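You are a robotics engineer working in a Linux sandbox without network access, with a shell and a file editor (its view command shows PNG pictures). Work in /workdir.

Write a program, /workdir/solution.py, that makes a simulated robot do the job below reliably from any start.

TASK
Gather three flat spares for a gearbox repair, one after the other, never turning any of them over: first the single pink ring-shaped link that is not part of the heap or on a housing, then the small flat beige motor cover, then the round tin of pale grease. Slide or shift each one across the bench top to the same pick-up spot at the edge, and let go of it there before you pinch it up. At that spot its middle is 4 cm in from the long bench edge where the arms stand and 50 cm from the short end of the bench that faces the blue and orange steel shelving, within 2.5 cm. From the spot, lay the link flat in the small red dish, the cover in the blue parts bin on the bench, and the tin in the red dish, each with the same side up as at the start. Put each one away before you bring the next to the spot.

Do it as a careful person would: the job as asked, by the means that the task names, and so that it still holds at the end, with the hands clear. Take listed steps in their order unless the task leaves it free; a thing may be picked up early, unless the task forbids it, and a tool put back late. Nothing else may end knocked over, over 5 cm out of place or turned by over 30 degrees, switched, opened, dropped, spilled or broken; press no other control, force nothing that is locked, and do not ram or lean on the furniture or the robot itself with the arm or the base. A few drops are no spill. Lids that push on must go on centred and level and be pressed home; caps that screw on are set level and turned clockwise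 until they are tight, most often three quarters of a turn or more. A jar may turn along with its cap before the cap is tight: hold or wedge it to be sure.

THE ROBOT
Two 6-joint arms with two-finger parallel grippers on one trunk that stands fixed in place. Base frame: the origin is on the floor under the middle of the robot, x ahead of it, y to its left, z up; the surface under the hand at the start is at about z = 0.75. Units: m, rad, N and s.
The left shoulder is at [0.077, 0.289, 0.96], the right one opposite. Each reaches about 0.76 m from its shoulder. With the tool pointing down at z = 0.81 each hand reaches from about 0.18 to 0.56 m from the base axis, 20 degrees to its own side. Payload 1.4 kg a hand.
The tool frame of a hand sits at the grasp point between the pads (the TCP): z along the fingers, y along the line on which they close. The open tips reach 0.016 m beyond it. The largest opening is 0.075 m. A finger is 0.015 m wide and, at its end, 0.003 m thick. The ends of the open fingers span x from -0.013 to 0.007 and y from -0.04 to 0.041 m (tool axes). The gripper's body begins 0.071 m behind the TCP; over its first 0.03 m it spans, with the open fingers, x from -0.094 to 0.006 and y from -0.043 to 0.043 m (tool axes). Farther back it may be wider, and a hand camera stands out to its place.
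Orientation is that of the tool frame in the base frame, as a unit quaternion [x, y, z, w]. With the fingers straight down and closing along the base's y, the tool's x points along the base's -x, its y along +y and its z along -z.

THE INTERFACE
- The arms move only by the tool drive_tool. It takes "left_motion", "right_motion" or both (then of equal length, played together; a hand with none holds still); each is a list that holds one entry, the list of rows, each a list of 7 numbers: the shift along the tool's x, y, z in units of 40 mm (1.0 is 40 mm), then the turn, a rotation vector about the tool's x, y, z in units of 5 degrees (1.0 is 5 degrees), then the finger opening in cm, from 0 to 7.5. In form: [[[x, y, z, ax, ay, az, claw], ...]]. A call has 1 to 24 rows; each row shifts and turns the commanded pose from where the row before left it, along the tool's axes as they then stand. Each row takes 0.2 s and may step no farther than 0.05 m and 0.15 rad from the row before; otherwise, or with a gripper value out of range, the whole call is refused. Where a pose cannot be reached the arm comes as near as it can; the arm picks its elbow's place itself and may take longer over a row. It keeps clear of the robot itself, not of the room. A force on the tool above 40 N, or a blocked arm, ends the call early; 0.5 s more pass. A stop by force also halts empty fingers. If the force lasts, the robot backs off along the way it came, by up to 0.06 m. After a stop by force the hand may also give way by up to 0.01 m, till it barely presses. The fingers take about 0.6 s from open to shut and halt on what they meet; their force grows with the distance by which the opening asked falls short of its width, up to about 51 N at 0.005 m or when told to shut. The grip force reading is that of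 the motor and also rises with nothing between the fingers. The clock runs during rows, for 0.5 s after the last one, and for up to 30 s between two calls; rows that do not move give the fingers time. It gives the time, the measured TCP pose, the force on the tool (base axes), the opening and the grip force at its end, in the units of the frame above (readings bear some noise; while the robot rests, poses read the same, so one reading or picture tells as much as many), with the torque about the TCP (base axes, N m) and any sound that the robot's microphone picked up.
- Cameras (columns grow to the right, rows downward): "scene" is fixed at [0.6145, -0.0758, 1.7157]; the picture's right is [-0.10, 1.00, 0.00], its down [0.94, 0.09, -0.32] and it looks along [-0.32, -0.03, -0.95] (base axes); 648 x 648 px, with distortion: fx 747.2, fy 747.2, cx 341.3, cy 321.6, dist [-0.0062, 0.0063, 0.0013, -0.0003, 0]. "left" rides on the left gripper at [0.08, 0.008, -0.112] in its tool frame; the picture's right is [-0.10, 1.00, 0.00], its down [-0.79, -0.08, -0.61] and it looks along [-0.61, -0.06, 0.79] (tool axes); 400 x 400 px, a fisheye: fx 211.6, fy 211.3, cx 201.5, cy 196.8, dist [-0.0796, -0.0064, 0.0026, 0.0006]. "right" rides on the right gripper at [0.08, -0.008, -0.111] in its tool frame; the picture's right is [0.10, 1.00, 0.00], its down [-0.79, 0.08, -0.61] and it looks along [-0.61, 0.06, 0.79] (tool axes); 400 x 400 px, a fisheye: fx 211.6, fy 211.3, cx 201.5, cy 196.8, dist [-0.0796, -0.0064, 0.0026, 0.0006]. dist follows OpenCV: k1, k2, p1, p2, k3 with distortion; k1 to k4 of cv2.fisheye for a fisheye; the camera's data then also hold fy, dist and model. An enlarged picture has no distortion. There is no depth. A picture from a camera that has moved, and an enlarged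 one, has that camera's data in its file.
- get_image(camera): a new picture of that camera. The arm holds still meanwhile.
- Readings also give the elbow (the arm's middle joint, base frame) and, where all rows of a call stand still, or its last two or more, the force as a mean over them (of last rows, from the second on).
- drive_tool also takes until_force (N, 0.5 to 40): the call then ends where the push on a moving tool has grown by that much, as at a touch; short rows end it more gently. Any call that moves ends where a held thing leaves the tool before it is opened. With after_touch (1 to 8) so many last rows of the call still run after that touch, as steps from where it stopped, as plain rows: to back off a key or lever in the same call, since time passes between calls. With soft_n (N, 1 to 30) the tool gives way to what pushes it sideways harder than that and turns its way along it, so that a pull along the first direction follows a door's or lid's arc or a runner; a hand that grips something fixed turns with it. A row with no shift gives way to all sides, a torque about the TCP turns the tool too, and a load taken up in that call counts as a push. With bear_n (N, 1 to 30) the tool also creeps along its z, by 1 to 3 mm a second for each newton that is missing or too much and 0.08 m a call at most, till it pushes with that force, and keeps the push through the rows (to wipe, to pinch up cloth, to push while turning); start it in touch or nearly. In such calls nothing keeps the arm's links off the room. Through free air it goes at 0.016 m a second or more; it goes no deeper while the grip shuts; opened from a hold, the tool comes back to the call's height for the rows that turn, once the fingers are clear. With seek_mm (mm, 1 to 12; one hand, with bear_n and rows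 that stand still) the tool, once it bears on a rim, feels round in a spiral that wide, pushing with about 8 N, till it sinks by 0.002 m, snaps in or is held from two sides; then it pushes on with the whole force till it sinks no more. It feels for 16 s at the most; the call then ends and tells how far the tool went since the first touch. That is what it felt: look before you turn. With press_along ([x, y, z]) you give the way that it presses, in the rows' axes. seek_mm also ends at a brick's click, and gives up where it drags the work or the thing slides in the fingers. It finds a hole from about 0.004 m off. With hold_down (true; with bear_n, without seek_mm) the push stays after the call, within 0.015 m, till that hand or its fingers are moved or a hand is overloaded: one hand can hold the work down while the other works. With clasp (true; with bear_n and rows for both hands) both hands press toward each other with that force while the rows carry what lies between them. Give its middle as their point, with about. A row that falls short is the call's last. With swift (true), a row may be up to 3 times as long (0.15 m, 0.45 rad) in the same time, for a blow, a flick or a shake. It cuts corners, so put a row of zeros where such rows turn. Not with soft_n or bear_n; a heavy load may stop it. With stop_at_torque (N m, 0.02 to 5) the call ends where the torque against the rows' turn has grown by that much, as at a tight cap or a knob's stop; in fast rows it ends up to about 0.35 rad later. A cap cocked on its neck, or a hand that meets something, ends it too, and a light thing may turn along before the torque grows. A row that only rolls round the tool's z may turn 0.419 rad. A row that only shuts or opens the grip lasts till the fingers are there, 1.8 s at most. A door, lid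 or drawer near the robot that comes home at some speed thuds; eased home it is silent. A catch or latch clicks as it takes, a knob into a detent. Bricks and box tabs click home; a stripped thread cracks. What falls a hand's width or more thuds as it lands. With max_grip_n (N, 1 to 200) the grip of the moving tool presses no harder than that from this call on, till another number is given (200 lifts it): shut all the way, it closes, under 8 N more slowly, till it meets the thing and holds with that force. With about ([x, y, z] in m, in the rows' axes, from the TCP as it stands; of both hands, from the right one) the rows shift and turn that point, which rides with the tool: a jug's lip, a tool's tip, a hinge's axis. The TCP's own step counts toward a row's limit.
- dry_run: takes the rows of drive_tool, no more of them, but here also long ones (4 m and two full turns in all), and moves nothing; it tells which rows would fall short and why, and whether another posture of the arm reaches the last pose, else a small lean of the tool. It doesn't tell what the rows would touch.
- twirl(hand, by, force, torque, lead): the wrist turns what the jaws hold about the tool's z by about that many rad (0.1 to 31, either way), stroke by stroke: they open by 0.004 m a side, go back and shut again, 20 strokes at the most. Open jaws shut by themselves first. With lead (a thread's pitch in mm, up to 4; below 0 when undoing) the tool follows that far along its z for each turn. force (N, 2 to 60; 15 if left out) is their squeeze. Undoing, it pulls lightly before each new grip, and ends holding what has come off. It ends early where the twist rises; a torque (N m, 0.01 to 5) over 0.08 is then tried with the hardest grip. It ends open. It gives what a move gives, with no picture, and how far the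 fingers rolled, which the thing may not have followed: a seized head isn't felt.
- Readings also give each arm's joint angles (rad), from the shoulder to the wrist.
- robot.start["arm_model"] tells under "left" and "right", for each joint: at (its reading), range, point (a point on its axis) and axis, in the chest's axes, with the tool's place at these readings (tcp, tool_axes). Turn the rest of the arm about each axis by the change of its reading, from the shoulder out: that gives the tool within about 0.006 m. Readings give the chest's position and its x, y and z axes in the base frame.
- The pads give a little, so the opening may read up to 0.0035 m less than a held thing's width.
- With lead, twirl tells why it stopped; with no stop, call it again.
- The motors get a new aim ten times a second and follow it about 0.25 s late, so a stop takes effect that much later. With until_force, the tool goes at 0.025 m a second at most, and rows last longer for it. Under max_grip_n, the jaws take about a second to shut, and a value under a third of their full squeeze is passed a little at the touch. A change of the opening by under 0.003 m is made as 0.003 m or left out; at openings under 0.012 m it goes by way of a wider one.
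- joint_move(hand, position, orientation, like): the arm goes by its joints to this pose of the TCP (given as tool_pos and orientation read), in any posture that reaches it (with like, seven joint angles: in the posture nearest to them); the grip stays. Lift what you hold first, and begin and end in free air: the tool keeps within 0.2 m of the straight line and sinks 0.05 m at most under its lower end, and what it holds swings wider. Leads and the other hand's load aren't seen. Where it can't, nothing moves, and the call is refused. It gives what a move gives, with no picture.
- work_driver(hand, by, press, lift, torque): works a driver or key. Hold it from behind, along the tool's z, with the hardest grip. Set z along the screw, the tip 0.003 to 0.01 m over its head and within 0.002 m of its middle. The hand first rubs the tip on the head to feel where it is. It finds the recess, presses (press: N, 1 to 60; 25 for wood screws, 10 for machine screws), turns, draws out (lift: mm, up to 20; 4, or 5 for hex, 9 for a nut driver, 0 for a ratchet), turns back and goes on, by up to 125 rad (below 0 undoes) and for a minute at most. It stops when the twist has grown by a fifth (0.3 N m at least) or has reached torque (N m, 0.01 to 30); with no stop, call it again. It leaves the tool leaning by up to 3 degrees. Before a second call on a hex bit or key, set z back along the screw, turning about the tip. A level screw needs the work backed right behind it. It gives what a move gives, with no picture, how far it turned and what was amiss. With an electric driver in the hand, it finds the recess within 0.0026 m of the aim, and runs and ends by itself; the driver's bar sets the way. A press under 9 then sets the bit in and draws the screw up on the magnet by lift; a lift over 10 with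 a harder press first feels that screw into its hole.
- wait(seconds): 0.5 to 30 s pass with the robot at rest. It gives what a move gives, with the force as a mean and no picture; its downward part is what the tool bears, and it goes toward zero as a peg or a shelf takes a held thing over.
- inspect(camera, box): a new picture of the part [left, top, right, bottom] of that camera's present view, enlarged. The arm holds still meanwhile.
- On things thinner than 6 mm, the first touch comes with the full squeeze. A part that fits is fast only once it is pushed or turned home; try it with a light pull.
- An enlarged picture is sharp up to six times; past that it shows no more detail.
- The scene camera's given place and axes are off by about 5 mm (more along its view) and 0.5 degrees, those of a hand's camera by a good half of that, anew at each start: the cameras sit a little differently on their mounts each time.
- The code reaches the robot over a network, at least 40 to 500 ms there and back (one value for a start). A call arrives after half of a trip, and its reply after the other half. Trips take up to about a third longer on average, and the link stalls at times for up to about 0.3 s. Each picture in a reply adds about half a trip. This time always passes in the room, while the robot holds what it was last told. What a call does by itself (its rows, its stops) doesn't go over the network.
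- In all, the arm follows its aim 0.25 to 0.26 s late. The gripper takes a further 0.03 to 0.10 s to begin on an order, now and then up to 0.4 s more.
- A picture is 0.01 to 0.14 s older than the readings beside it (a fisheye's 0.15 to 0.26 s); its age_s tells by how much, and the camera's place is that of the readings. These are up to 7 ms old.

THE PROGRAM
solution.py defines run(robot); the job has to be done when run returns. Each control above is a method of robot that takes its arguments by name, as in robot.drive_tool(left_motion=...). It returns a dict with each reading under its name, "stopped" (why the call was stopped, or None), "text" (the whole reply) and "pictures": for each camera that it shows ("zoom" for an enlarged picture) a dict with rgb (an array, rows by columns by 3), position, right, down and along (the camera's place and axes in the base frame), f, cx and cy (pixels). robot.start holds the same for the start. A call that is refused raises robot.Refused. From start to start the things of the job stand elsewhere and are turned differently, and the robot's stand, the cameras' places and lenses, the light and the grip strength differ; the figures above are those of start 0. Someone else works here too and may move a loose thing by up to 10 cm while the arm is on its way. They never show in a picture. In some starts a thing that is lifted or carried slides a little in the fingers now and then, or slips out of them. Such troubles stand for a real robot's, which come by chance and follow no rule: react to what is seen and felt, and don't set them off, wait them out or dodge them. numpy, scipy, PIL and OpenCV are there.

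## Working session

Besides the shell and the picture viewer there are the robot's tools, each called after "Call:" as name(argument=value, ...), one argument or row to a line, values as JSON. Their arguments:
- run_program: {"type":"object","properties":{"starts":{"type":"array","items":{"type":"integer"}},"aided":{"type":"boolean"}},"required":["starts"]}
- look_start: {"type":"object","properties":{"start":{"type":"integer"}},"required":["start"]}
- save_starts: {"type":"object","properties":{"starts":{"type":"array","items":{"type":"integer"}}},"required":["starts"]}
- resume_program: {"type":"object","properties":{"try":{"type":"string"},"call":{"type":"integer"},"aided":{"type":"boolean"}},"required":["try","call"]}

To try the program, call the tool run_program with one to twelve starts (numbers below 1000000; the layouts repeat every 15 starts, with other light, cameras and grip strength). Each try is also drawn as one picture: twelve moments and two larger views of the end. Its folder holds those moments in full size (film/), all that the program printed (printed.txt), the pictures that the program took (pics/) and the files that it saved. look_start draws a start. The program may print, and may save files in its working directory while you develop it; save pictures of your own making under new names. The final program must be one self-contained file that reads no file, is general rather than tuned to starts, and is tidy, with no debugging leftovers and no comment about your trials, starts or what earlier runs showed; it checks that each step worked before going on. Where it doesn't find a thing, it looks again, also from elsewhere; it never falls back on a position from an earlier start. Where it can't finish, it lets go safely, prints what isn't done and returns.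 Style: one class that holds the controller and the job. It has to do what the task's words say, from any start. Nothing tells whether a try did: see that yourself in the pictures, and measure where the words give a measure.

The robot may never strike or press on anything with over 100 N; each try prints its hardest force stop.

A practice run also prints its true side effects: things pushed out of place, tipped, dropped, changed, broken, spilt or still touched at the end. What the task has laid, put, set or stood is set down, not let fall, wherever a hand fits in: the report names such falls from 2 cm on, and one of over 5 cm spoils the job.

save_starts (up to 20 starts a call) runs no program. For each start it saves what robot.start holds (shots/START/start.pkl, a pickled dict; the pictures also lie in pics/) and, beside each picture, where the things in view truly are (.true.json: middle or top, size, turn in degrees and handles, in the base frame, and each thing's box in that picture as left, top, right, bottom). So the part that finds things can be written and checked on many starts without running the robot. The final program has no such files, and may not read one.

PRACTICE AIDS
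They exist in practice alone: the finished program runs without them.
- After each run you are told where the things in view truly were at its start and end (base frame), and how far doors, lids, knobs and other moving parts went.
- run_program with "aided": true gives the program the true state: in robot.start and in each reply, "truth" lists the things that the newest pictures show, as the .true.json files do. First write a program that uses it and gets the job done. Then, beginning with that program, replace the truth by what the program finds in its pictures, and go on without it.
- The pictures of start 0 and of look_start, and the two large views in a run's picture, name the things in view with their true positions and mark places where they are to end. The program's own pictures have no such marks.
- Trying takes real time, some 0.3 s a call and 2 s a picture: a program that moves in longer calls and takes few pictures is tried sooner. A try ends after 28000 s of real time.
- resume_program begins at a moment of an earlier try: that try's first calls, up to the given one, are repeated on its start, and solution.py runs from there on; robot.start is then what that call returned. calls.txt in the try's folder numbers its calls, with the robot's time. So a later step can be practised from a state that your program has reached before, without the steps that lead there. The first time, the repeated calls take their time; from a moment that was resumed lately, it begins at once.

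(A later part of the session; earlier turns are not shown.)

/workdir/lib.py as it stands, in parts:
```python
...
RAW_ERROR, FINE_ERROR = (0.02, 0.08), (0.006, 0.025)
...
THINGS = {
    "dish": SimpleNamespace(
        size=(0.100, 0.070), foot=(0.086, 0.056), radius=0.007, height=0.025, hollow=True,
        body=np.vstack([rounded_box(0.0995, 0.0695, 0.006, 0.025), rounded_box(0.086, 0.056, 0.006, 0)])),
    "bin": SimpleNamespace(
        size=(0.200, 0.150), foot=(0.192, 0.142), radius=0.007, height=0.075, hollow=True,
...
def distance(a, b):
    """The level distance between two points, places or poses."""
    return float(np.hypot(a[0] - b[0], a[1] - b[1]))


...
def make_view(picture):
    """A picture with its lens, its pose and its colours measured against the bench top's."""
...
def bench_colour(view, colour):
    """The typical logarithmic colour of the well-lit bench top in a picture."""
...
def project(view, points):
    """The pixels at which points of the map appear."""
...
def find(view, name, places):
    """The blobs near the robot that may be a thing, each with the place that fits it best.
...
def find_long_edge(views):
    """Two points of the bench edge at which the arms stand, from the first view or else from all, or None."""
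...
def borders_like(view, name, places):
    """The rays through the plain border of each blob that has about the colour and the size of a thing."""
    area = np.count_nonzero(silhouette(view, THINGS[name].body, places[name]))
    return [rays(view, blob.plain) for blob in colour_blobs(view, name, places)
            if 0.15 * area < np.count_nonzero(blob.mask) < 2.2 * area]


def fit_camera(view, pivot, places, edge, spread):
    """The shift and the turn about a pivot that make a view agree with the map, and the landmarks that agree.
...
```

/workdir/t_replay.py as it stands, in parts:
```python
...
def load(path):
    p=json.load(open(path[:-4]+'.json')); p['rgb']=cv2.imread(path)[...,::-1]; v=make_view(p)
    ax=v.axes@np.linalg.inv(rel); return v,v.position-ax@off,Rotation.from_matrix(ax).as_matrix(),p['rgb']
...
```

```bash
cd /workdir && cat lib.py load.py; sed -n 1,140p p1_geometry.py
```

```text
"""Gather a link, a motor cover and a grease tin by way of a pick-up spot at the bench edge.

The scene camera maps the bench. Each hand camera is fitted to that map, which tells where the
fingertips truly are. All positions are in the frame of that map.

A place (of a thing) is [x, y, z of its foot, yaw, side], where side is -1 for the mirror image.
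A pose (of a hand) is [x, y, z of the fingertips, yaw, lean]. The hand's own axes are: toward the
heels of the wedge-shaped fingers, along the closing line, and up. A positive lean lifts the heels.
"""
import itertools
from types import SimpleNamespace

import cv2
import numpy as np
from scipy import ndimage
from scipy.optimize import least_squares
from scipy.spatial.transform import Rotation

# The job
ORDER = (("link", "dish"), ("cover", "bin"), ("tin", "dish"))
SPOT_FROM_EDGE = 0.04
SPOT_FROM_END = 0.50
SPOT_TOLERANCE = 0.008
STEPS_PER_SPARE = 20

# The robot and its bench; the shelving stands off the bench's end on the robot's right
BENCH_Z = 0.75
TRAVEL_Z = BENCH_Z + 0.105
FLOOR_THICKNESS = 0.004
WALL_THICKNESS = 0.003
SIDES = {"left": 1, "right": -1}
PLATE_FRONT, PLATE_TOP = 0.17, 0.895
TIP_IN_TOOL = np.array([0.0015, 0.0, 0.016])
TIP_CORNER_IN_TOOL = np.array([0.0066, 0.0, 0.0157])
SIGHT_IN_TOOL = np.array([-0.52, 0.0, 0.85])
SIGHT_LINE = np.linspace([0, 0, 0.003], [-0.078, 0, 0.128], 25)
TIP_HALF_WIDTH, TIP_THICKNESS = 0.0055, 0.0035
HAND_TO_TOOL = np.diag([-1.0, 1.0, -1.0])
FULL_OPENING = 0.075
RELEASE_PLAY, SLIDE_PLAY = 0.006, 0.014
MAX_ROWS, MAX_SHIFT, MAX_TURN = 24, 0.045, 0.14
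MAX_LAG, BLOCKED_LAG, TOUCH_LAG = 0.016, 0.013, 0.010
LANDING_SLACK = 0.012
FREE_LAG = np.array([0.007, 0.007, 0.006, 0.03, 0.03])

# Poses of the left hand; the right hand takes their mirror images
PARK_POSE = np.array([0.25, 0.45, 0.985, 0.0, 0.0])
OVERVIEW_POSE = np.array([0.30, 0.25, 0.99, 0.0, 0.1])
LOOK_POSES = np.array([[0.29, 0.33, 0.93, 0.0, 0.0], [0.31, 0.18, 0.91, -0.3, 0.0],
                       [0.42, 0.14, 0.98, 0.0, 0.5], [0.40, 0.0, 0.91, -0.4, 0.3]])

# Planning
LEANS = np.radians([-20, -10, 0, 6, 12, 17, 22, 28])
STEEP_LEANS = np.radians([-28, 22, 28])
YAWS = np.radians(np.arange(-180, 180, 15))
SLIGHT_SKEWS, WIDE_SKEWS = np.radians([0, -11, 11, -22, 22]), np.radians([-45, 45, -68, 68, 90])
DETOURS = (0, 0.025, -0.025, 0.05, -0.05, 0.08, -0.08, 0.12, -0.12)
HOVER = 0.035
CARRY_ROOM = 0.018
RISK_LIMIT, RESCUE_COST, BLIND_COST = 16.0, 4.0, 4.0

# Seeing: the errors (shift, turn) of a hand's pose before and after calibration, and what makes a find sure
RAW_ERROR, FINE_ERROR = (0.02, 0.08), (0.006, 0.025)
SURE_OVERLAP, SURE_SUM, SURE_LEAD = 0.72, 1.45, 0.2


def rounded_box(length, width, radius, z, centre=(0.0, 0.0)):
    """Points round a level rectangle with rounded corners."""
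    corners = []
    for quarter, sign in enumerate(((1, 1), (-1, 1), (-1, -1), (1, -1))):
        angle = (np.linspace(0, 1, 7) + quarter) * np.pi / 2
        middle = np.add(centre, np.multiply(sign, [length / 2 - radius, width / 2 - radius]))
        corners.append(middle + radius * np.c_[np.cos(angle), np.sin(angle)])
    flat = np.vstack(corners)
    return np.c_[flat, np.full(len(flat), z)]


def disc(radius, z, centre=(0.0, 0.0)):
    return rounded_box(2 * radius, 2 * radius, radius, z, centre)


# size, foot, radius and height give a thing's bulk; body holds the corners of its coloured part.
# A spare is pinched across its width, turned by twist, hold ahead of its middle, with the tips at tip_height.
# The fingers come down at opening, may miss by leeway (along, across), squeeze with grip (N) and take one of
# the leans, of which lean_cost tells how much a steep one is to be avoided.
# rescue (opening, turns, leans) gets a spare out of a tight place: the link is hooked by the low corner of the
# shut fingertips in its ring, and the cover is pinched far askew or lengthwise.
THINGS = {
    "dish": SimpleNamespace(
        size=(0.100, 0.070), foot=(0.086, 0.056), radius=0.007, height=0.025, hollow=True,
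        body=np.vstack([rounded_box(0.0995, 0.0695, 0.006, 0.025), rounded_box(0.086, 0.056, 0.006, 0)])),
    "bin": SimpleNamespace(
        size=(0.200, 0.150), foot=(0.192, 0.142), radius=0.007, height=0.075, hollow=True,
        body=np.vstack([rounded_box(0.199, 0.149, 0.006, 0.075), rounded_box(0.191, 0.141, 0.006, 0)])),
    "link": SimpleNamespace(
        size=(0.030, 0.0166), foot=(0.030, 0.0166), radius=0.004, height=0.003, hollow=False,
        body=np.vstack([disc(0.0039, 0.0015, (-0.0109, 0.0044)), disc(0.0027, 0.0015, (0.0121, 0.0056)),
                        disc(0.0074, 0.0015, (0.0030, -0.0009)), disc(0.0074, 0.0015, (0.0052, 0.0007))]),
        twist=0.25, hold=0.004, tip_height=0.0, opening=0.028, leeway=(0.002, 0.004), grip=5, lean_cost=15.0,
        leans=LEANS[:-1], rescue=(0.0, YAWS, STEEP_LEANS)),
    "cover": SimpleNamespace(
        size=(0.056, 0.036), foot=(0.056, 0.036), radius=0.004, height=0.012, hollow=False,
        body=np.vstack([rounded_box(0.052, 0.035, 0.002, z) for z in (0.0045, 0.012)]),
        twist=0.0, hold=0.0, tip_height=0.003, opening=0.052, leeway=(0.006, 0.006), grip=6, lean_cost=2.0,
        leans=LEANS, rescue=(0.074, np.r_[WIDE_SKEWS, WIDE_SKEWS + np.pi], LEANS)),
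    "tin": SimpleNamespace(
        size=(0.042, 0.042), foot=(0.042, 0.042), radius=0.021, height=0.020, hollow=False,
        body=disc(0.020, 0.0194),
        twist=0.0, hold=0.0, tip_height=0.008, opening=0.056, leeway=(0.004, 0.005), grip=7, lean_cost=2.0,
        leans=LEANS, rescue=None),
}
DISH_FLOOR, DISH_MOUTH = rounded_box(0.086, 0.056, 0.006, 0.006), rounded_box(0.092, 0.062, 0.006, 0.025)
JOINT_BULK = np.vstack([disc(0.045, z) for z in (0.0, 0.07)])


# ---------------------------------------------------------------- geometry

def wrap(angle):
    return (angle + np.pi) % (2 * np.pi) - np.pi


def heading(yaw):
    return np.stack([np.cos(yaw), np.sin(yaw)], axis=-1)


def distance(a, b):
    """The level distance between two points, places or poses."""
    return float(np.hypot(a[0] - b[0], a[1] - b[1]))


def at_height(pose, z):
    return np.r_[pose[:2], z, pose[3:]]


def raised(pose, by):
    return at_height(pose, pose[2] + by)


def put(points, place):
    """Points of a thing, from its own frame to the map."""
    cos, sin = heading(place[3])
    return (points * [1, place[4], 1]) @ np.array([[cos, sin, 0], [-sin, cos, 0], [0, 0, 1]]) + place[:3]


def hand_axes(poses):
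    """The hand's axes as matrix columns, for one pose or many."""
    return Rotation.from_euler("ZY", np.asarray(poses)[..., 3:5] * [1, -1]).as_matrix()


def at_poses(poses, points):
    """For each pose, where points that are given in the hand's axes lie in the map."""
    return poses[:, None, :3] + points @ hand_axes(poses).transpose(0, 2, 1)


def finger_points(gap):
    """Points that outline the fingers, in the hand's axes."""
    points = []
    for up in (0, 0.005, 0.010, 0.015, 0.021, 0.028, 0.036, 0.045, 0.055, 0.066, 0.082):
        heel = np.interp(up, (0, 0.045, 0.057, 0.066), (TIP_HALF_WIDTH, 0.048, 0.064, 0.096))
        thickness = np.interp(up, (0, 0.027, 0.066, 0.082), (0.003, 0.0075, 0.029, 0.034))
        for ahead in np.linspace(-TIP_HALF_WIDTH, heel, 2 + int(heel / 0.012)):
            for across in (gap / 2, gap / 2 + thickness):
                points += [(ahead, across, up), (ahead, -across, up)]
    return np.array(points)


def hand_points(gap):
    """Points that outline the fingers, the gripper's body and its camera, in the hand's axes."""
    body = itertools.product(np.linspace(-0.006, 0.096, 7), np.linspace(-0.047, 0.047, 7), (0.082,))
    camera = itertools.product((-0.112, -0.094, -0.075), (-0.026, 0.026), (0.122, 0.145))
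    return np.vstack([finger_points(gap), *body, *camera])


def in_hand(pose, place):
    """A place as seen from the fingertips, in level axes that turn with the hand."""
    cos, sin = heading(pose[3])
    x, y, z = place[:3] - pose[:3]
    return np.array([x * cos + y * sin, y * cos - x * sin, z, place[3] - pose[3], place[4]])


def under_hand(pose, held):
    """The place of a held spare; the reverse of in_hand."""
    return np.r_[put(held[None, :3], np.r_[pose[:4], 1])[0], pose[3] + held[3], held[4]]


def load_outline(poses, name, held):
    """For each pose, points that cover the foot of a held spare."""
    thing = THINGS[name]
    rim = rounded_box(*thing.size, thing.radius, 0)[::2]
    foot = np.vstack([rim, (rim + np.roll(rim, 1, axis=0)) / 2, rim[::2] / 2, np.zeros(3)])
    return at_poses(poses * [1, 1, 1, 1, 0], put(foot, held))


def outline(poses, name, gap, held):
    """For each pose, points that outline the hand and the spare that it holds, if any."""
    points = at_poses(poses, hand_points(gap))
    return points if held is None else np.concatenate([points, load_outline(poses, name, held)], axis=1)


def box_distance(points, place, half_length, half_width, radius):
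    """The level distance from a rounded rectangle at a place; below zero inside."""
    cos, sin = heading(place[3])
    x, y = points[..., 0] - place[0], points[..., 1] - place[1]
    along = np.abs(x * cos + y * sin) - half_length + radius
    across = np.abs(y * cos - x * sin) - half_width + radius
    return prism_distance(along, across) - radius


def prism_distance(beside, above):
    return np.hypot(np.maximum(beside, 0), np.maximum(above, 0)) + np.minimum(np.maximum(beside, above), 0)


def lies_in(points, container, place):
    thing = THINGS[container]
    return box_distance(np.asarray(points), place, thing.size[0] / 2, thing.size[1] / 2, thing.radius) < 0


def room_for(poses, points, places):
    """For each pose, the distance of its points from the nearest thing or container wall; below zero within.

    To be safe, a container's corners count as sharp from outside and as round from inside.
    """
    room = np.full(len(poses), 0.05)
    for name, place in places.items():
        thing = THINGS[name]
        near = np.linalg.norm(poses[:, :2] - place[:2], axis=1) < thing.size[0] + 0.1
        low = points[near][:, points[..., 2].min(axis=0) < place[2] + thing.height + 0.03]
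        if low.size:
            up = low[..., 2] - place[2]
            inside = (lies_in(poses[near], name, place) & thing.hollow)[:, None]
            share = np.where(inside, np.clip(up / thing.height, 0, 1), 1)
            halves = [(foot + (top - foot) * share) / 2 for foot, top in zip(thing.foot, thing.size)]
            radius = inside * thing.radius if thing.hollow else thing.radius
            beside = box_distance(low, place, *halves, radius)
            beside = np.where(inside, -beside - WALL_THICKNESS, beside)
            room[near] = np.minimum(room[near], prism_distance(beside, up - thing.height).min(axis=1))
    return room


def has_moved(name, place, other, by):
    """Whether two places of a thing differ by more than a distance, at its middle or by a turn at its ends."""
    symmetry = {"link": 1, "tin": 0}.get(name, 2)
    turn = abs(wrap(symmetry * (place[3] - other[3]))) / max(symmetry, 1)
    return max(distance(place, other), turn * THINGS[name].size[0] / 2) > by


def pinch_pose(name, place, yaw, lean):
    """The hand's pose for pinching a spare at a place; leaning tips meet a thin one only near their low corner."""
    thing = THINGS[name]
    corner = 1.75 * TIP_HALF_WIDTH * lean - 0.001 if thing.tip_height == 0 else 0
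    z = place[2] + thing.tip_height + TIP_HALF_WIDTH * abs(np.sin(lean))
    return np.r_[place[:2] + thing.hold * heading(place[3]) + corner * heading(yaw), z, yaw, lean]


def poses_over(points, yaws, lean, held):
    """The hand's poses, at each of the yaws, that bring the foot of a held spare to each of the points."""
    offsets = np.array([put(held[None, :3], np.array([0, 0, 0, yaw, 1]))[0] for yaw in yaws])
    tips = (np.atleast_2d(points)[:, None] - offsets).reshape(-1, 3)
    return np.c_[tips, np.resize(yaws, len(tips)), np.full(len(tips), lean)]


def between(start, end, step):
    """Evenly spaced poses after start, up to end; a turn counts as much as a shift at 0.12 m."""
    change = end - start
    count = int(max(np.linalg.norm(change[:3]), 0.12 * np.linalg.norm(change[3:])) / step) + 1
    return start + np.outer(np.arange(1, count + 1) / count, change)


def shortfall(value, wanted, unit):
    """A cost that grows as a value falls short of what is wanted."""
    return (np.maximum(wanted - value, 0) / unit) ** 2


def aloft(poses):
    """Poses brought up to the height of travel, with the heels no lower than the tips."""
    return np.maximum(poses, [-np.inf, -np.inf, TRAVEL_Z, -np.inf, 0])


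def joint_points(model, chest, angles):
    """Where an arm's joints are at given angles, from the shoulder out."""
    points, axes = np.add(model["point"], chest), np.array(model["axis"])
    for joint, change in enumerate(np.subtract(angles, model["at"])):
        turn = Rotation.from_rotvec(axes[joint] * change)
        points[joint:] = points[joint] + turn.apply(points[joint:] - points[joint])
        axes[joint:] = turn.apply(axes[joint:])
    return points


def arm_shape(model, chest):
    """The lengths and the wrist's limit that decide an arm's reach, from its joint model."""
    points, axes = np.array(model["point"]), np.array(model["axis"])
    wrist = points[6] + axes[6] * ((points[5] - points[6]) @ axes[6])
    links = np.array([points[3] - points[1], points[4] - points[3], wrist - points[4]])
    lengths = np.linalg.norm(links, axis=1)
    return SimpleNamespace(
        base=points[0, :2] + chest[:2],
        shoulder=(distance(points[1], points[0]), points[1, 2] + chest[2]),
        lengths=lengths,
        wrist=HAND_TO_TOOL @ (np.array(model["tool_axes"]) @ (wrist - model["tcp"]) - TIP_IN_TOOL),
        max_bend=np.arccos(links[1] @ links[2] / lengths[1:].prod()) + model["range"][4][1] - model["at"][4])


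def posture(arm, poses):
    """For each pose: the share of its full length to which an arm stretches, and its wrist's bend and roll."""
    shape, axes = arm.shape, arm.turn.T @ hand_axes(poses)
    upper, fore, last = shape.lengths
    wrist = poses[:, :3] - arm.shift + axes @ shape.wrist
    outward = wrist[:, :2] - shape.base
    radius = np.linalg.norm(outward, axis=1)
    tilt = np.arctan2((axes[:, :2, 2] * outward).sum(axis=1) / radius, axes[:, 2, 2])
    out, up = radius + last * np.sin(tilt) - shape.shoulder[0], wrist[:, 2] + last * np.cos(tilt) - shape.shoulder[1]
    span = np.hypot(out, up)
    dip = np.arccos(np.minimum((fore ** 2 + span ** 2 - upper ** 2) / (2 * fore * span), 1)) - np.arctan2(up, out)
    yaws = poses[:, 3] - np.arctan2(arm.turn[1, 0], arm.turn[0, 0])
    return span / (upper + fore), np.pi / 2 + tilt - dip, yaws - np.arctan2(outward[:, 1], outward[:, 0])


def strain(arm, poses, rise):
    """For each pose, a cost for coming near the arm's limits: there, after a plumb rise, or aloft."""
    stretch, _, roll = posture(arm, poses)
    bend = posture(arm, poses + [0, 0, rise, 0, 0])[1]
< truncated lines 322-1213 >
...["pictures"][hand]["position"] - position) @ axes

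    def measure_mount(self, hand):
        """Find from the fingertips in its picture how far a hand's camera is from its stated position."""
        position, axes = self.tool(hand)
        view = make_view(self.robot.get_image(camera=hand)["pictures"][hand])
        box = box_round(view, position + axes @ TIP_CORNER_IN_TOOL, 0.05)
        view = make_view(self.robot.inspect(camera=hand, box=box)["pictures"]["zoom"])
        arm, camera = self.arms[hand], camera_from_fingertips(view, axes, self.gap(hand))
        if camera is not None and np.linalg.norm(camera - arm.camera) < 0.015:
            arm.mount = camera - arm.camera

    def calibrate_by_touch(self, hand, z):
        """With the fingertips on the bench at a known height, correct their distance from the hand's camera."""
        arm = self.arms[hand]
        sight = arm.turn @ self.tool(hand)[1] @ SIGHT_IN_TOOL
        further = (z - self.pose(hand)[2]) / sight[2]
        arm.shift, arm.mount = arm.shift + further * sight, arm.mount - further / 2 * SIGHT_IN_TOOL

    # ------------------------------------------------------------ moving

    @staticmethod
    def mirrored(hand, pose):
        return pose * [1, SIDES[hand], 1, SIDES[hand], 1]

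    def tool(self, hand):
        """The position and the axes of a tool as they are read."""
        return (np.array(self.readings[f"{hand}_tool_pos"], float),
                Rotation.from_quat(self.readings[f"{hand}_orientation"]).as_matrix())

    def gap(self, hand):
        return self.readings[f"{hand}_finger_gap"]

    def in_map(self, hand, position, axes):
        arm = self.arms[hand]
        yaw, pitch, _ = Rotation.from_matrix(arm.turn @ axes @ HAND_TO_TOOL).as_euler("ZYX")
        return np.r_[position + axes @ TIP_IN_TOOL + arm.shift, yaw, -pitch]

    def pose(self, hand):
        """Where a hand is."""
        return self.in_map(hand, *self.tool(hand))

    def aim(self, hand):
        """Where a hand is told to be."""
        return self.in_map(hand, *self.arms[hand].command)

    def rows_to(self, hand, pose):
        """The rows that take a hand's command to a pose."""
        arm = self.arms[hand]
        position, axes = arm.command
        new_axes = arm.turn.T @ hand_axes(pose) @ HAND_TO_TOOL
        arm.command = (pose[:3] - arm.shift - new_axes @ TIP_IN_TOOL, new_axes)
        shift, turn = arm.command[0] - position, Rotation.from_matrix(axes.T @ new_axes).as_rotvec()
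        count = int(max(np.linalg.norm(shift) / MAX_SHIFT, np.linalg.norm(turn) / MAX_TURN)) + 1
        turns = Rotation.from_rotvec(np.outer(np.arange(count) / count, turn)).as_matrix()
        return [[*(shift / count @ axes @ so_far / 0.04), *(np.degrees(turn / count) / 5)] for so_far in turns]

    def drive(self, hand, rows, **options):
        """Play rows; where they are cut short or out of reach, the command is only roughly known after that."""
        arm = self.arms[hand]
        arm.parked = False
        for first in range(0, len(rows), MAX_ROWS):
            motion = [[float(value) for value in (*row, arm.opening * 100)] for row in rows[first:first + MAX_ROWS]]
            self.readings = self.robot.drive_tool(**{f"{hand}_motion": [motion]}, **options)
            if self.readings["stopped"] or any("out of reach" in key for key in self.readings):
                arm.command, arm.unsure = self.tool(hand), True
                break
        if reason := self.readings["stopped"]:
            self.readings = self.robot.wait(seconds=1)
            raise RuntimeError(f"the {hand} hand stopped ({reason})")

    def move(self, hand, goals, step=0.03, rest=0):
        """Send a hand through poses in straight lines, at a step a row."""
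        rows = [row for goal in goals for pose in between(self.aim(hand), goal, step)
                for row in self.rows_to(hand, pose)]
        self.drive(hand, rows + [[0] * 6] * rest)

    def set_opening(self, hand, opening, **options):
        self.arms[hand].opening = min(opening, FULL_OPENING)
        self.drive(hand, [[0] * 6] * 2, **options)

    def travel(self, hand, goal, opening):
        """Go to a pose with the other arm parked, by way of a height that clears all things."""
        self.park(next(other for other in SIDES if other != hand))
        self.fly(hand, goal, opening)

    def park(self, hand):
        """Take a hand out of the way; a command that is only roughly known is set anew there."""
        arm = self.arms[hand]
        if not arm.parked:
            self.fly(hand, self.mirrored(hand, PARK_POSE), FULL_OPENING)
        if arm.unsure:
            position, axes = arm.command
            self.readings = self.robot.joint_move(
                hand=hand, position=position.tolist(), orientation=Rotation.from_matrix(axes).as_quat().tolist(),
                like=list(self.readings[f"{hand}_joint angles"]))
        arm.parked, arm.unsure = True, False

    def fly(self, hand, goal, opening):
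        aim = self.aim(hand)
        if aim[2] < TRAVEL_Z - 0.005:
            self.move(hand, [at_height(aim, max(aim[2], BENCH_Z + HOVER)), aloft(aim)], step=0.02)
        self.arms[hand].opening = opening
        self.move(hand, [aloft(goal), goal], rest=1)

    def lag(self, hand):
        """How far a hand's aim is ahead of it."""
        return self.aim(hand) - self.pose(hand)

    def drag(self, hand, goal, floor):
        """Go one step over the bench, aiming lower if the hand floats and higher if it rubs too hard."""
        lag = self.lag(hand)
        rubbing = np.hypot(*lag[:2]) - FREE_LAG[0]
        if rubbing > 0.025:
            raise RuntimeError(f"the {hand} hand is held up")
        floating = max(self.pose(hand)[2] - floor - 0.0005, 0) if rubbing < 0.002 else 0
        rise = np.clip(0.25 * rubbing, -0.0005, 0.003) - floating
        z = np.clip(self.aim(hand)[2] + rise, floor - 0.008, floor + 0.008)
        self.move(hand, [np.r_[goal[:2] + np.clip(lag[:2], -FREE_LAG[:2], FREE_LAG[:2]), z, goal[3:]]], step=0.01)

    def lower(self, hand, goal, feel, depth=0.015):
        """Lower a hand to a pose in a narrowing funnel; with feel, go on by up to a depth until it meets something.

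        The aim is corrected step by step, as the soft joints lag. Gives the height over the pose at the end.
        """
        stalled = False
        for _ in range(40):
            pose, lag = self.pose(hand), self.lag(hand)
            height = pose[2] - goal[2]
            touches = stalled and -lag[2] > (TOUCH_LAG if height < LANDING_SLACK else BLOCKED_LAG)
            if touches or (height < 0.002 and not feel):
                return height
            if height < -depth:
                break
            centred = distance(pose, goal) < 0.003 + 0.12 * height or height < 0.004
            down = np.clip(height / 3, 0.003, 0.003 if stalled else 0.012) if centred else 0.001
            aside = np.clip(lag[:2] + 0.6 * (goal - pose)[:2], -MAX_LAG, MAX_LAG)
            self.move(hand, [np.r_[pose[:2] + aside, pose[2] + lag[2] - down, goal[3:]]], step=0.004)
            stalled = centred and pose[2] - self.pose(hand)[2] < 0.4 * down or lag[2] < -MAX_LAG
        raise RuntimeError(f"the {hand} hand does not meet the surface")

    def land(self, hand, goal, feel=True):
        """Lower a hand onto a pose, check that nothing holds it up, and ease the push off."""
        if self.lower(hand, goal, feel) > LANDING_SLACK:
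            raise RuntimeError(f"the {hand} hand is held up")
        if self.lag(hand)[2] < -TOUCH_LAG:
            self.move(hand, [at_height(self.aim(hand), self.pose(hand)[2] - 0.003)])


def run(robot):
    SpareGatherer(robot).run()
import pickle,glob,os,json,cv2,numpy as np
NAME={'crank link':'link','motor cover':'cover','grease tin':'tin','reject dish':'dish','pin bin':'bin'}
def frames(run):
    """(call index, kind, camera, path, last readings, truth, start)"""
    L=pickle.load(open(run+'/log.pkl','rb'))
    files=sorted([f for f in glob.glob(run+'/pics/*.png') if not os.path.basename(f).startswith('000')],key=lambda f:int(os.path.basename(f).split('_')[0]))
    calls=[i for i,(n,k,r) in enumerate(L) if n in('get_image','inspect')]
    if len(files)!=len(calls): return
    F=dict(zip(calls,files)); last=L[0][2]; T={}
    for i,(n,k,r) in enumerate(L):
        if 'left_joint angles' in r: last=r
        for t in r.get('truth') or []:
            if t['name'] in NAME and 'centre' in t: T[NAME[t['name']]]=np.r_[t['centre'],t.get('yaw',0)]
        if i in F: yield i,n,k['camera'],F[i],last,dict(T),L[0][2]
def picture(path):
    p=json.load(open(path[:-4]+'.json')); p['rgb']=cv2.imread(path)[...,::-1]; return p
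"""Gather a link, a motor cover and a grease tin by way of a pick-up spot at the bench edge.

The scene camera maps the bench. Each hand camera is fitted to that map, which tells where the
fingertips truly are. All positions are in the frame of that map.

A place (of a thing) is [x, y, z of its foot, yaw, side], where side is -1 for the mirror image.
A pose (of a hand) is [x, y, z of the fingertips, yaw, lean]. The hand's own axes are: toward the
heels of the wedge-shaped fingers, along the closing line, and up. A positive lean lifts the heels.
"""
import itertools
from types import SimpleNamespace

import cv2
import numpy as np
from scipy import ndimage
from scipy.optimize import least_squares
from scipy.spatial.transform import Rotation

# The job
ORDER = (("link", "dish"), ("cover", "bin"), ("tin", "dish"))
SPOT_FROM_EDGE = 0.04
SPOT_FROM_END = 0.50
SPOT_TOLERANCE = 0.008
STEPS_PER_SPARE = 20

# The robot and its bench; the shelving stands off the bench's end on the robot's right
BENCH_Z = 0.75
TRAVEL_Z = BENCH_Z + 0.105
FLOOR_THICKNESS = 0.004
WALL_THICKNESS = 0.003
SIDES = {"left": 1, "right": -1}
PLATE_FRONT, PLATE_TOP = 0.17, 0.895
TIP_IN_TOOL = np.array([0.0015, 0.0, 0.016])
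TIP_CORNER_IN_TOOL = np.array([0.0066, 0.0, 0.0157])
SIGHT_IN_TOOL = np.array([-0.52, 0.0, 0.85])
SIGHT_LINE = np.linspace([0, 0, 0.003], [-0.078, 0, 0.128], 25)
TIP_HALF_WIDTH, TIP_THICKNESS = 0.0055, 0.0035
HAND_TO_TOOL = np.diag([-1.0, 1.0, -1.0])
FULL_OPENING = 0.075
RELEASE_PLAY, SLIDE_PLAY = 0.006, 0.014
MAX_ROWS, MAX_SHIFT, MAX_TURN = 24, 0.045, 0.14
MAX_LAG, BLOCKED_LAG, TOUCH_LAG = 0.016, 0.013, 0.010
LANDING_SLACK = 0.012
FREE_LAG = np.array([0.007, 0.007, 0.006, 0.03, 0.03])

# Poses of the left hand; the right hand takes their mirror images
PARK_POSE = np.array([0.25, 0.45, 0.985, 0.0, 0.0])
OVERVIEW_POSE = np.array([0.30, 0.25, 0.99, 0.0, 0.1])
LOOK_POSES = np.array([[0.29, 0.33, 0.93, 0.0, 0.0], [0.31, 0.18, 0.91, -0.3, 0.0],
                       [0.42, 0.14, 0.98, 0.0, 0.5], [0.40, 0.0, 0.91, -0.4, 0.3]])

# Planning
LEANS = np.radians([-20, -10, 0, 6, 12, 17, 22, 28])
STEEP_LEANS = np.radians([-28, 22, 28])
YAWS = np.radians(np.arange(-180, 180, 15))
SLIGHT_SKEWS, WIDE_SKEWS = np.radians([0, -11, 11, -22, 22]), np.radians([-45, 45, -68, 68, 90])
DETOURS = (0, 0.025, -0.025, 0.05, -0.05, 0.08, -0.08, 0.12, -0.12)
HOVER = 0.035
CARRY_ROOM = 0.018
RISK_LIMIT, RESCUE_COST, BLIND_COST = 16.0, 4.0, 4.0

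# Seeing: the errors (shift, turn) of a hand's pose before and after calibration, and what makes a find sure
RAW_ERROR, FINE_ERROR = (0.02, 0.08), (0.006, 0.025)
SURE_OVERLAP, SURE_SUM, SURE_LEAD = 0.72, 1.45, 0.2


def rounded_box(length, width, radius, z, centre=(0.0, 0.0)):
    """Points round a level rectangle with rounded corners."""
    corners = []
    for quarter, sign in enumerate(((1, 1), (-1, 1), (-1, -1), (1, -1))):
        angle = (np.linspace(0, 1, 7) + quarter) * np.pi / 2
        middle = np.add(centre, np.multiply(sign, [length / 2 - radius, width / 2 - radius]))
        corners.append(middle + radius * np.c_[np.cos(angle), np.sin(angle)])
    flat = np.vstack(corners)
    return np.c_[flat, np.full(len(flat), z)]


def disc(radius, z, centre=(0.0, 0.0)):
    return rounded_box(2 * radius, 2 * radius, radius, z, centre)


# size, foot, radius and height give a thing's bulk; body holds the corners of its coloured part.
# A spare is pinched across its width, turned by twist, hold ahead of its middle, with the tips at tip_height.
# The fingers come down at opening, may miss by leeway (along, across), squeeze with grip (N) and take one of
# the leans, of which lean_cost tells how much a steep one is to be avoided.
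# rescue (opening, turns, leans) gets a spare out of a tight place: the link is hooked by the low corner of the
# shut fingertips in its ring, and the cover is pinched far askew or lengthwise.
THINGS = {
    "dish": SimpleNamespace(
        size=(0.100, 0.070), foot=(0.086, 0.056), radius=0.007, height=0.025, hollow=True,
        body=np.vstack([rounded_box(0.0995, 0.0695, 0.006, 0.025), rounded_box(0.086, 0.056, 0.006, 0)])),
    "bin": SimpleNamespace(
        size=(0.200, 0.150), foot=(0.192, 0.142), radius=0.007, height=0.075, hollow=True,
        body=np.vstack([rounded_box(0.199, 0.149, 0.006, 0.075), rounded_box(0.191, 0.141, 0.006, 0)])),
    "link": SimpleNamespace(
        size=(0.030, 0.0166), foot=(0.030, 0.0166), radius=0.004, height=0.003, hollow=False,
        body=np.vstack([disc(0.0039, 0.0015, (-0.0109, 0.0044)), disc(0.0027, 0.0015, (0.0121, 0.0056)),
                        disc(0.0074, 0.0015, (0.0030, -0.0009)), disc(0.0074, 0.0015, (0.0052, 0.0007))]),
        twist=0.25, hold=0.004, tip_height=0.0, opening=0.028, leeway=(0.002, 0.004), grip=5, lean_cost=15.0,
        leans=LEANS[:-1], rescue=(0.0, YAWS, STEEP_LEANS)),
    "cover": SimpleNamespace(
        size=(0.056, 0.036), foot=(0.056, 0.036), radius=0.004, height=0.012, hollow=False,
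        body=np.vstack([rounded_box(0.052, 0.035, 0.002, z) for z in (0.0045, 0.012)]),
        twist=0.0, hold=0.0, tip_height=0.003, opening=0.052, leeway=(0.006, 0.006), grip=6, lean_cost=2.0,
        leans=LEANS, rescue=(0.074, np.r_[WIDE_SKEWS, WIDE_SKEWS + np.pi], LEANS)),
    "tin": SimpleNamespace(
        size=(0.042, 0.042), foot=(0.042, 0.042), radius=0.021, height=0.020, hollow=False,
        body=disc(0.020, 0.0194),
        twist=0.0, hold=0.0, tip_height=0.008, opening=0.056, leeway=(0.004, 0.005), grip=7, lean_cost=2.0,
        leans=LEANS, rescue=None),
}
DISH_FLOOR, DISH_MOUTH = rounded_box(0.086, 0.056, 0.006, 0.006), rounded_box(0.092, 0.062, 0.006, 0.025)
JOINT_BULK = np.vstack([disc(0.045, z) for z in (0.0, 0.07)])


# ---------------------------------------------------------------- geometry

def wrap(angle):
    return (angle + np.pi) % (2 * np.pi) - np.pi


def heading(yaw):
    return np.stack([np.cos(yaw), np.sin(yaw)], axis=-1)


def distance(a, b):
    """The level distance between two points, places or poses."""
    return float(np.hypot(a[0] - b[0], a[1] - b[1]))


def at_height(pose, z):
    return np.r_[pose[:2], z, pose[3:]]


def raised(pose, by):
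    return at_height(pose, pose[2] + by)


def put(points, place):
    """Points of a thing, from its own frame to the map."""
```

```bash
cd /workdir && cat > expo.py <<'EOF'
import glob,json,cv2,numpy as np,os
from lib import *
rows=[]
seen=set()
for f in sorted(glob.glob('runs/*/pics/000_scene.png')+glob.glob('shots/*/pics/000_scene.png')):
    d=f.split('/')[1]; s=int(d.split('start')[-1])
    if s in seen: continue
    seen.add(s)
    out=[s]
    for cam in('scene','left','right'):
        g=f.replace('scene',cam)
        p=json.load(open(g[:-4]+'.json')); p['rgb']=cv2.imread(g)[...,::-1]; v=make_view(p)
        c=np.log(np.asarray(p['rgb'],np.float32)+4); out.append(np.round(np.exp(bench_colour(v,c))-4).astype(int))
    rows.append(out+[d])
rows.sort(key=lambda r:-r[1].max()-r[1].min()*.01)
print(len(rows))
for r in rows[:14]: print(r)
print('...')
for r in rows[-4:]: print(r)
for k in (2,3):
    print(sorted([int(r[k].max()) for r in rows])[::-1][:12], sorted([int(r[k].max()) for r in rows])[:6])
EOF
python expo.py
```

```text
239
[26, array([255, 255, 255]), array([213, 218, 227]), array([230, 233, 245]), '018_start26']
[1061, array([255, 255, 255]), array([211, 223, 231]), array([192, 210, 224]), '052_start1061']
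[53, array([245, 253, 255]), array([200, 208, 217]), array([201, 195, 194]), '019_start53']
[179, array([255, 226, 185]), array([200, 202, 208]), array([205, 209, 210]), '024_start179']
[67, array([254, 245, 233]), array([253, 248, 240]), array([230, 225, 221]), '020_start67']
[40, array([218, 241, 254]), array([193, 198, 208]), array([221, 228, 241]), '018_start40']
[32, array([247, 245, 252]), array([163, 169, 171]), array([220, 232, 241]), '32']
[1025, array([235, 247, 252]), array([252, 255, 255]), array([255, 255, 255]), '034_start1025']
[113, array([228, 234, 251]), array([194, 208, 231]), array([169, 180, 198]), '023_start113']
[1048, array([237, 243, 248]), array([187, 191, 194]), array([226, 239, 246]), '048_start1048']
[31, array([220, 237, 247]), array([201, 215, 222]), array([208, 233, 244]), '31']
[28, array([236, 240, 246]), array([200, 227, 248]), array([226, 238, 238]), '017_start28']
[174, array([244, 243, 245]), array([253, 255, 255]), array([217, 218, 224]), '024_start174']
[168, array([216, 232, 245]), array([204, 223, 244]), array([158, 161, 169]), '024_start168']
...
[213, array([164, 170, 174]), array([227, 227, 219]), array([174, 182, 184]), '036_start213']
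[242, array([163, 172, 173]), array([179, 197, 205]), array([175, 185, 189]), '040_start242']
[36, array([164, 165, 165]), array([193, 196, 201]), array([198, 205, 211]), '36']
[210, array([165, 162, 161]), array([234, 242, 242]), array([185, 185, 186]), '036_start210']
[255, 255, 255, 255, 255, 255, 254, 254, 254, 254, 254, 253] [161, 161, 165, 167, 171, 171]
[255, 255, 255, 255, 255, 255, 255, 254, 254, 252, 251, 248] [151, 152, 154, 158, 159, 160]
```

```bash
cd /workdir && cat build.sh; cat > dbg1061.py <<'EOF'
import sys,json,cv2,numpy as np,glob,os
from lib import *
run=sys.argv[1]
def pic(n):
    path=f'{run}/pics/{n}.png'; p=json.load(open(path[:-4]+'.json')); p['rgb']=cv2.imread(path)[...,::-1]; return p
P={}
v=make_view(pic('004_scene'))
for n in THINGS:
    print('scene',n,[(np.round(b.place,3),round(b.overlap,2),round(b.share,2),b.sure) for b in find(v,n,P)])
print('edge',find_long_edge([v]))
for z,n in(('005_zoom','dish'),('006_zoom','bin'),('007_zoom','cover'),('008_zoom','cover')):
    v=make_view(pic(z)); B=list(find(v,n,P))
    print(z,n,[(np.round(b.place,3),round(b.overlap,2),round(b.share,2),b.sure) for b in B])
    for b in B:
        if b.sure: P[n]=b.place
print(P)
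for h in('012_left','015_left','017_left','020_left'):
    v=make_view(pic(h)); pivot=v.position+v.axes@np.array([0,0,0.14])
    s,t,l=fit_camera(v,pivot,P,None,RAW_ERROR)
    print(h,np.round(s*1000,1),np.round(np.degrees(Rotation.from_matrix(t).as_rotvec()),1),l,{n:len(borders_like(v,n,P)) for n in P})
EOF
python dbg1061.py runs/052_start1061
```

```text
#!/bin/bash
cd /workdir
cat p1_geometry.py <(echo) p2_vision.py <(echo) p3_job.py > lib.py
if [ "$1" = final ]; then cp lib.py solution.py; else cat lib.py dev_tail.py > solution.py; fi
python -c "import ast;ast.parse(open('solution.py').read())" && wc -l solution.py
scene dish [(array([0.49 , 0.055, 0.75 , 1.654, 1.   ]), np.float64(0.97), np.float64(1.03), np.True_)]
scene bin [(array([ 0.578, -0.216,  0.75 ,  2.883,  1.   ]), np.float64(0.98), np.float64(1.01), np.True_)]
scene link [(array([0.635, 0.035, 0.75 , 1.938, 1.   ]), np.float64(0.41), np.float64(1.16), np.False_)]
scene cover [(array([ 0.682, -0.367,  0.75 , -0.076,  1.   ]), np.float64(0.71), np.float64(1.05), np.False_), (array([ 0.782, -0.126,  0.75 ,  3.173,  1.   ]), np.float64(0.55), np.float64(1.03), np.False_)]
scene tin [(array([ 0.4  , -0.04 ,  0.75 ,  2.221,  1.   ]), np.float64(0.65), np.float64(1.07), np.False_)]
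edge [[ 0.24612925 -0.3         0.75      ]
 [ 0.24567809  0.3         0.75      ]]
005_zoom dish [(array([0.49 , 0.055, 0.75 , 1.651, 1.   ]), np.float64(0.99), np.float64(1.01), np.True_)]
006_zoom bin [(array([ 0.579, -0.216,  0.75 ,  2.883,  1.   ]), np.float64(0.99), np.float64(1.0), np.True_)]
007_zoom cover [(array([ 0.68 , -0.376,  0.75 ,  3.056,  1.   ]), np.float64(0.56), np.float64(1.01), np.False_)]
008_zoom cover [(array([ 0.398, -0.042,  0.75 ,  2.189,  1.   ]), np.float64(0.94), np.float64(0.99), np.True_)]
{'dish': array([0.49048793, 0.05492161, 0.75      , 1.65140197, 1.        ]), 'bin': array([ 0.57881208, -0.21641999,  0.75      ,  2.88321208,  1.        ]), 'cover': array([ 0.39800352, -0.04212507,  0.75      ,  2.18916773,  1.        ])}
012_left [-28.8   7.7   9.2] [ 1.6 -2.4  1.5] ['dish', 'bin', 'cover'] {'dish': 2, 'bin': 1, 'cover': 3}
015_left [-23.7   2.9   1.8] [ 0.9 -2.6  1.4] ['dish', 'bin', 'cover'] {'dish': 2, 'bin': 1, 'cover': 4}
017_left [-25.3  -0.    5. ] [ 0.8 -2.2  1.5] ['dish', 'bin', 'cover'] {'dish': 4, 'bin': 1, 'cover': 6}
020_left [-20.2  -0.   -1.8] [ 1.1 -2.2  1.8] ['dish', 'bin', 'cover'] {'dish': 3, 'bin': 1, 'cover': 7}
```

```bash
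cd /workdir && cat > dbg_expo.py <<'EOF'
import sys,json,cv2,numpy as np,glob,os
from lib import *
NAME={'crank link':'link','motor cover':'cover','grease tin':'tin','reject dish':'dish','pin bin':'bin'}
rows=[]
for run in sys.argv[1:]:
    s=int(run.split('start')[-1]); t=json.load(open(f'shots/{s%15}/pics/000_scene.true.json')); t=t if isinstance(t,list) else t['things']
    T={NAME[x['name']]:np.array((x.get('centre') or x['top'])) for x in t if x['name'] in NAME}
    f=sorted(glob.glob(run+'/pics/*_scene.png'))[1]
    p=json.load(open(f[:-4]+'.json')); im=cv2.imread(f); p['rgb']=im[...,::-1]; v=make_view(p)
    P={}
    for n in THINGS:
        B=[b for b in find(v,n,P) if n in T and distance(b.place,T[n])<0.04]
        if B: P[n]=B[0].place
    row=[]; txt=[]
    for n in('link','cover','tin'):
        if n not in T: row.append(np.zeros((200,200,3),np.uint8)); continue
        q=T[n].copy(); q[:2]+=P['dish'][:2]-T['dish'][:2]
        c=project(v,q)[0].astype(int); w=np.s_[c[1]-25:c[1]+25,c[0]-25:c[0]+25]
        row.append(cv2.resize(im[w],(200,200),interpolation=cv2.INTER_NEAREST))
        val=v.red[w] if n=='link' else (v.red-v.blue)[w]
        txt.append(f'{n} {np.sort(val.ravel())[-(40 if n=="link" else 300)]:.2f}')
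    print(s,'clipped share',round(float((im.min(axis=2)>=253).mean()),2),'found',list(P),txt)
    rows.append(np.vstack(row))
cv2.imwrite('/tmp/v.png',np.hstack(rows))
EOF
python dbg_expo.py runs/052_start1061 runs/018_start26 runs/019_start53 runs/024_start179 runs/020_start67 runs/052_start1060; cat dev_tail.py | head -60
```

```text
1061 clipped share 0.38 found ['dish', 'bin'] ['link 0.13', 'cover 0.29', 'tin 0.00']
26 clipped share 0.29 found ['dish', 'bin', 'link', 'cover'] ['link 0.35', 'cover 0.50', 'tin 0.00']
53 clipped share 0.05 found ['dish', 'bin', 'link', 'cover', 'tin'] ['link 0.46', 'cover 0.59', 'tin 0.15']
179 clipped share 0.0 found ['dish', 'bin', 'link', 'cover', 'tin'] ['link 0.49', 'cover 0.58', 'tin 0.14']
67 clipped share 0.0 found ['dish', 'bin', 'link', 'cover', 'tin'] ['link 0.40', 'cover 0.35', 'tin 0.14']
1060 clipped share 0.0 found ['dish', 'bin', 'link', 'cover', 'tin'] ['link 0.41', 'cover 0.64', 'tin 0.25']


# ================= development only =================
import pickle, time, traceback, functools
NAME={'crank link':'link','motor cover':'cover','grease tin':'tin','reject dish':'dish','pin bin':'bin'}
DEV=[]; CALLS=[]; TRUE={}
def say(*a): DEV.append(' '.join(str(x) for x in a))
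def mm(v): return '['+' '.join(f'{x*1000:.1f}' for x in v)+']'
def pp(p): return '['+' '.join(f'{x*1000:.1f}' for x in p[:3])+f' {np.degrees(p[3]):.0f} {np.degrees(p[4]):.0f}]'
def pl(p): return '['+' '.join(f'{x*1000:.1f}' for x in p[:3])+f' {np.degrees(wrap(p[3])):.0f} {p[4]:.0f}]'
def truth(r):
    out=''
    for t in r.get('truth') or []:
        if t['name'] in NAME and 'centre' in t:
            n=NAME[t['name']]; v=np.r_[t['centre'],t.get('yaw',0),t.get('tilt',0)]
            if n not in TRUE or np.abs((v-TRUE[n])*[1000,1000,1000,.5,.5]).max()>0.8:
                out+=f' |{n} {mm(v[:3])} y{v[3]:.0f} t{v[4]:.0f}'; TRUE[n]=v
        if 'strip' in t['name'] and 'spot' not in TRUE:
            TRUE['spot']=np.array([t['top'][0]-.135+.04,t['top'][1]-.85+.5]); out+=f" |spot {mm(TRUE['spot'])}"
    return out
class Spy:
    def __init__(s,robot): s._r=robot; s.start=robot.start; s.Refused=robot.Refused; s.job=None; CALLS.append(('start',{},robot.start)); say('start',truth(robot.start))
    def __getattr__(s,name):
        def call(**kw):
            r=getattr(s._r,name)(**kw); CALLS.append((name,kw,r)); j=s.job
            if name=='drive_tool':
                h='left' if 'left_motion' in kw else 'right'
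                p=j.in_map(h,np.array(r[h+'_tool_pos']),Rotation.from_quat(r[h+'_orientation']).as_matrix())
                say(f'    {len(CALLS)-1} t{r["time_s"]:.0f} {h[0]} n{len(kw[h+"_motion"][0])}',pp(p),'lag',mm((p-j.aim(h))[:3]),f'g{r[h+"_finger_gap"]*1000:.1f}/{r[h+"_grasp_force"]:.0f} F',np.round(r[h+'_wrist_force']).astype(int),r['stopped'] or '',*['SHORT '+str(v) for k,v in r.items() if 'out of reach' in k],truth(r))
            else: say(f'    {len(CALLS)-1} {name}',*kw.values(),truth(r))
            return r
        return call
def traced(name,show):
    f=getattr(SpareGatherer,name)
    @functools.wraps(f)
    def g(self,*a,**k):
        t=time.process_time()
        if show is None: say('==',name,*[x for x in a if isinstance(x,str)])
        try: r=f(self,*a,**k)
        except RuntimeError as e: say('  !!',name,e); raise
        if show: say('  ',name,show(self,r,*a,**k),f'({time.process_time()-t:.1f}s)')
        return r
    setattr(SpareGatherer,name,g)
def rel(j,n): return pl(j.places[n])+(' d'+mm(j.places[n][:2]-TRUE[n][:2]) if n in TRUE else '')
def crashlog(name):
    f=getattr(SpareGatherer,name)
    def g(self,*a,**k):
        try: return f(self,*a,**k)
        except RuntimeError: raise
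        except Exception: say(traceback.format_exc()); raise
    setattr(SpareGatherer,name,g)
crashlog('prepare'); crashlog('gather')
for n in ('slide_to_spot','put_away','pinch','carry','release','withdraw','calibrate','locate'): traced(n,None)
traced('plan_slide',lambda j,r,*a: r and f'{r.hand} {pp(r.pose)} cost {r.cost:.1f} path '+' '.join(pp(p) for p in r.path))
traced('hover_over',lambda j,r,*a: f'{r.hand} {pp(r.pose)} cost {r.cost:.1f}')
traced('plan_approach',lambda j,r,n,g: mm((r-g.pose)[:3]))
traced('prepare',lambda j,r: f'spot {mm(j.spot)} edge {mm(j.edge[:,0])} mounts '+' '.join(mm(a.mount) for a in j.arms.values())+' spot err '+(mm(j.spot[:2]-TRUE['spot']-np.mean([j.places[n][:2]-TRUE[n][:2] for n in ('link','cover') if n in TRUE and n in j.places],axis=0)) if 'spot' in TRUE else ''))
traced('survey',lambda j,r,*a,**k: ' '.join(f'{n}{"" if n in r[1] else "?"}{rel(j,n)}' for n in j.places))
traced('note',lambda j,r,v,n,*a: f'{n} {a} {r} '+(rel(j,n) if r else '')+' cands '+' '.join(f'{b.overlap:.2f}/{b.share:.2f}/{b.score:.2f}' for b in j.candidates(v,n)))
_av=SpareGatherer.aligned_view
```

View /tmp/v.png

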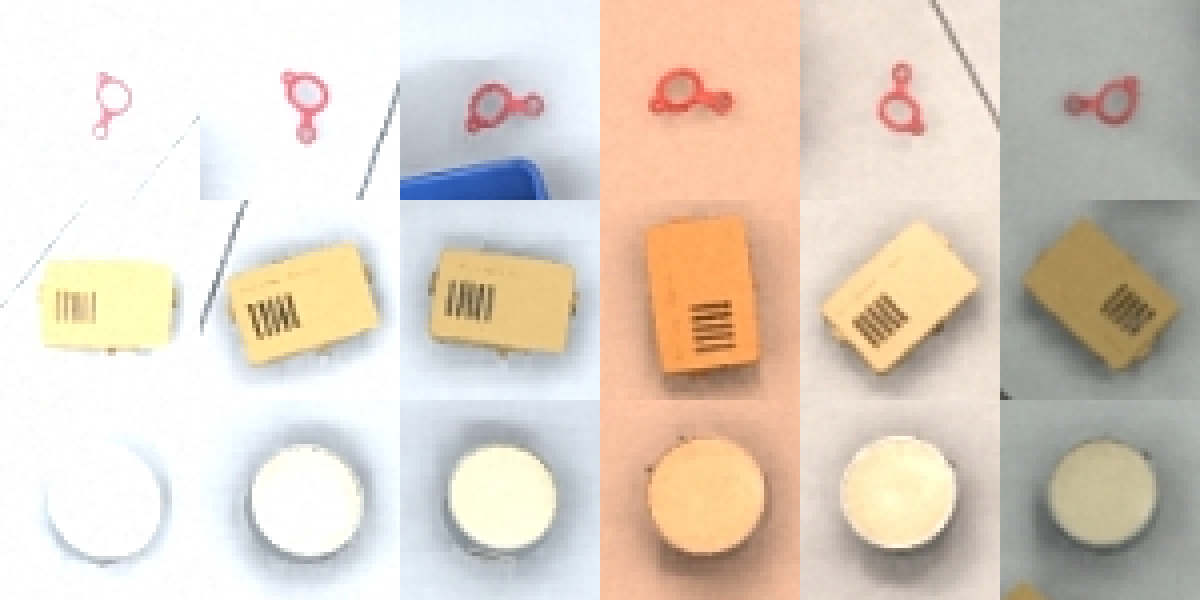

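```bash
cd /workdir && cat > expo2.py <<'EOF'
import glob,json,cv2,numpy as np,os
seen={}
for d in sorted(glob.glob('runs/*_start*')):
    s=int(d.split('start')[-1])
    for cam in('left','right'):
        fs=sorted(glob.glob(f'{d}/pics/*_{cam}.png'))
        if len(fs)<6: continue
        sh=[]
        for f in fs:
            im=cv2.imread(f)[60:200:2,120:280:2]; sh.append((im.min(axis=2)>=250).mean())
        seen[(s,cam)]=(np.round(np.percentile(sh,[50,80,100]),2),d)
print(len(seen))
for k,v in sorted(seen.items(),key=lambda kv:-kv[1][0][1]-kv[1][0][2])[:12]: print(k,v[0],v[1])
EOF
python expo2.py
```

```text
426
(101, 'right') [0.46 0.66 0.71] runs/022_start101
(203, 'right') [0.48 0.54 0.68] runs/036_start203
(66, 'left') [0.06 0.42 0.71] runs/020_start66
(1025, 'right') [0.01 0.36 0.68] runs/034_start1025
(1025, 'left') [0.21 0.29 0.74] runs/034_start1025
(218, 'right') [0.   0.2  0.49] runs/038_start218
(243, 'left') [0.01 0.05 0.56] runs/040_start243
(1054, 'left') [0.   0.1  0.48] runs/052_start1054
(174, 'left') [0.01 0.08 0.41] runs/024_start174
(246, 'left') [0.   0.02 0.46] runs/041_start246
(66, 'right') [0.01 0.06 0.39] runs/021_start66
(81, 'left') [0.   0.   0.41] runs/020_start81
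```

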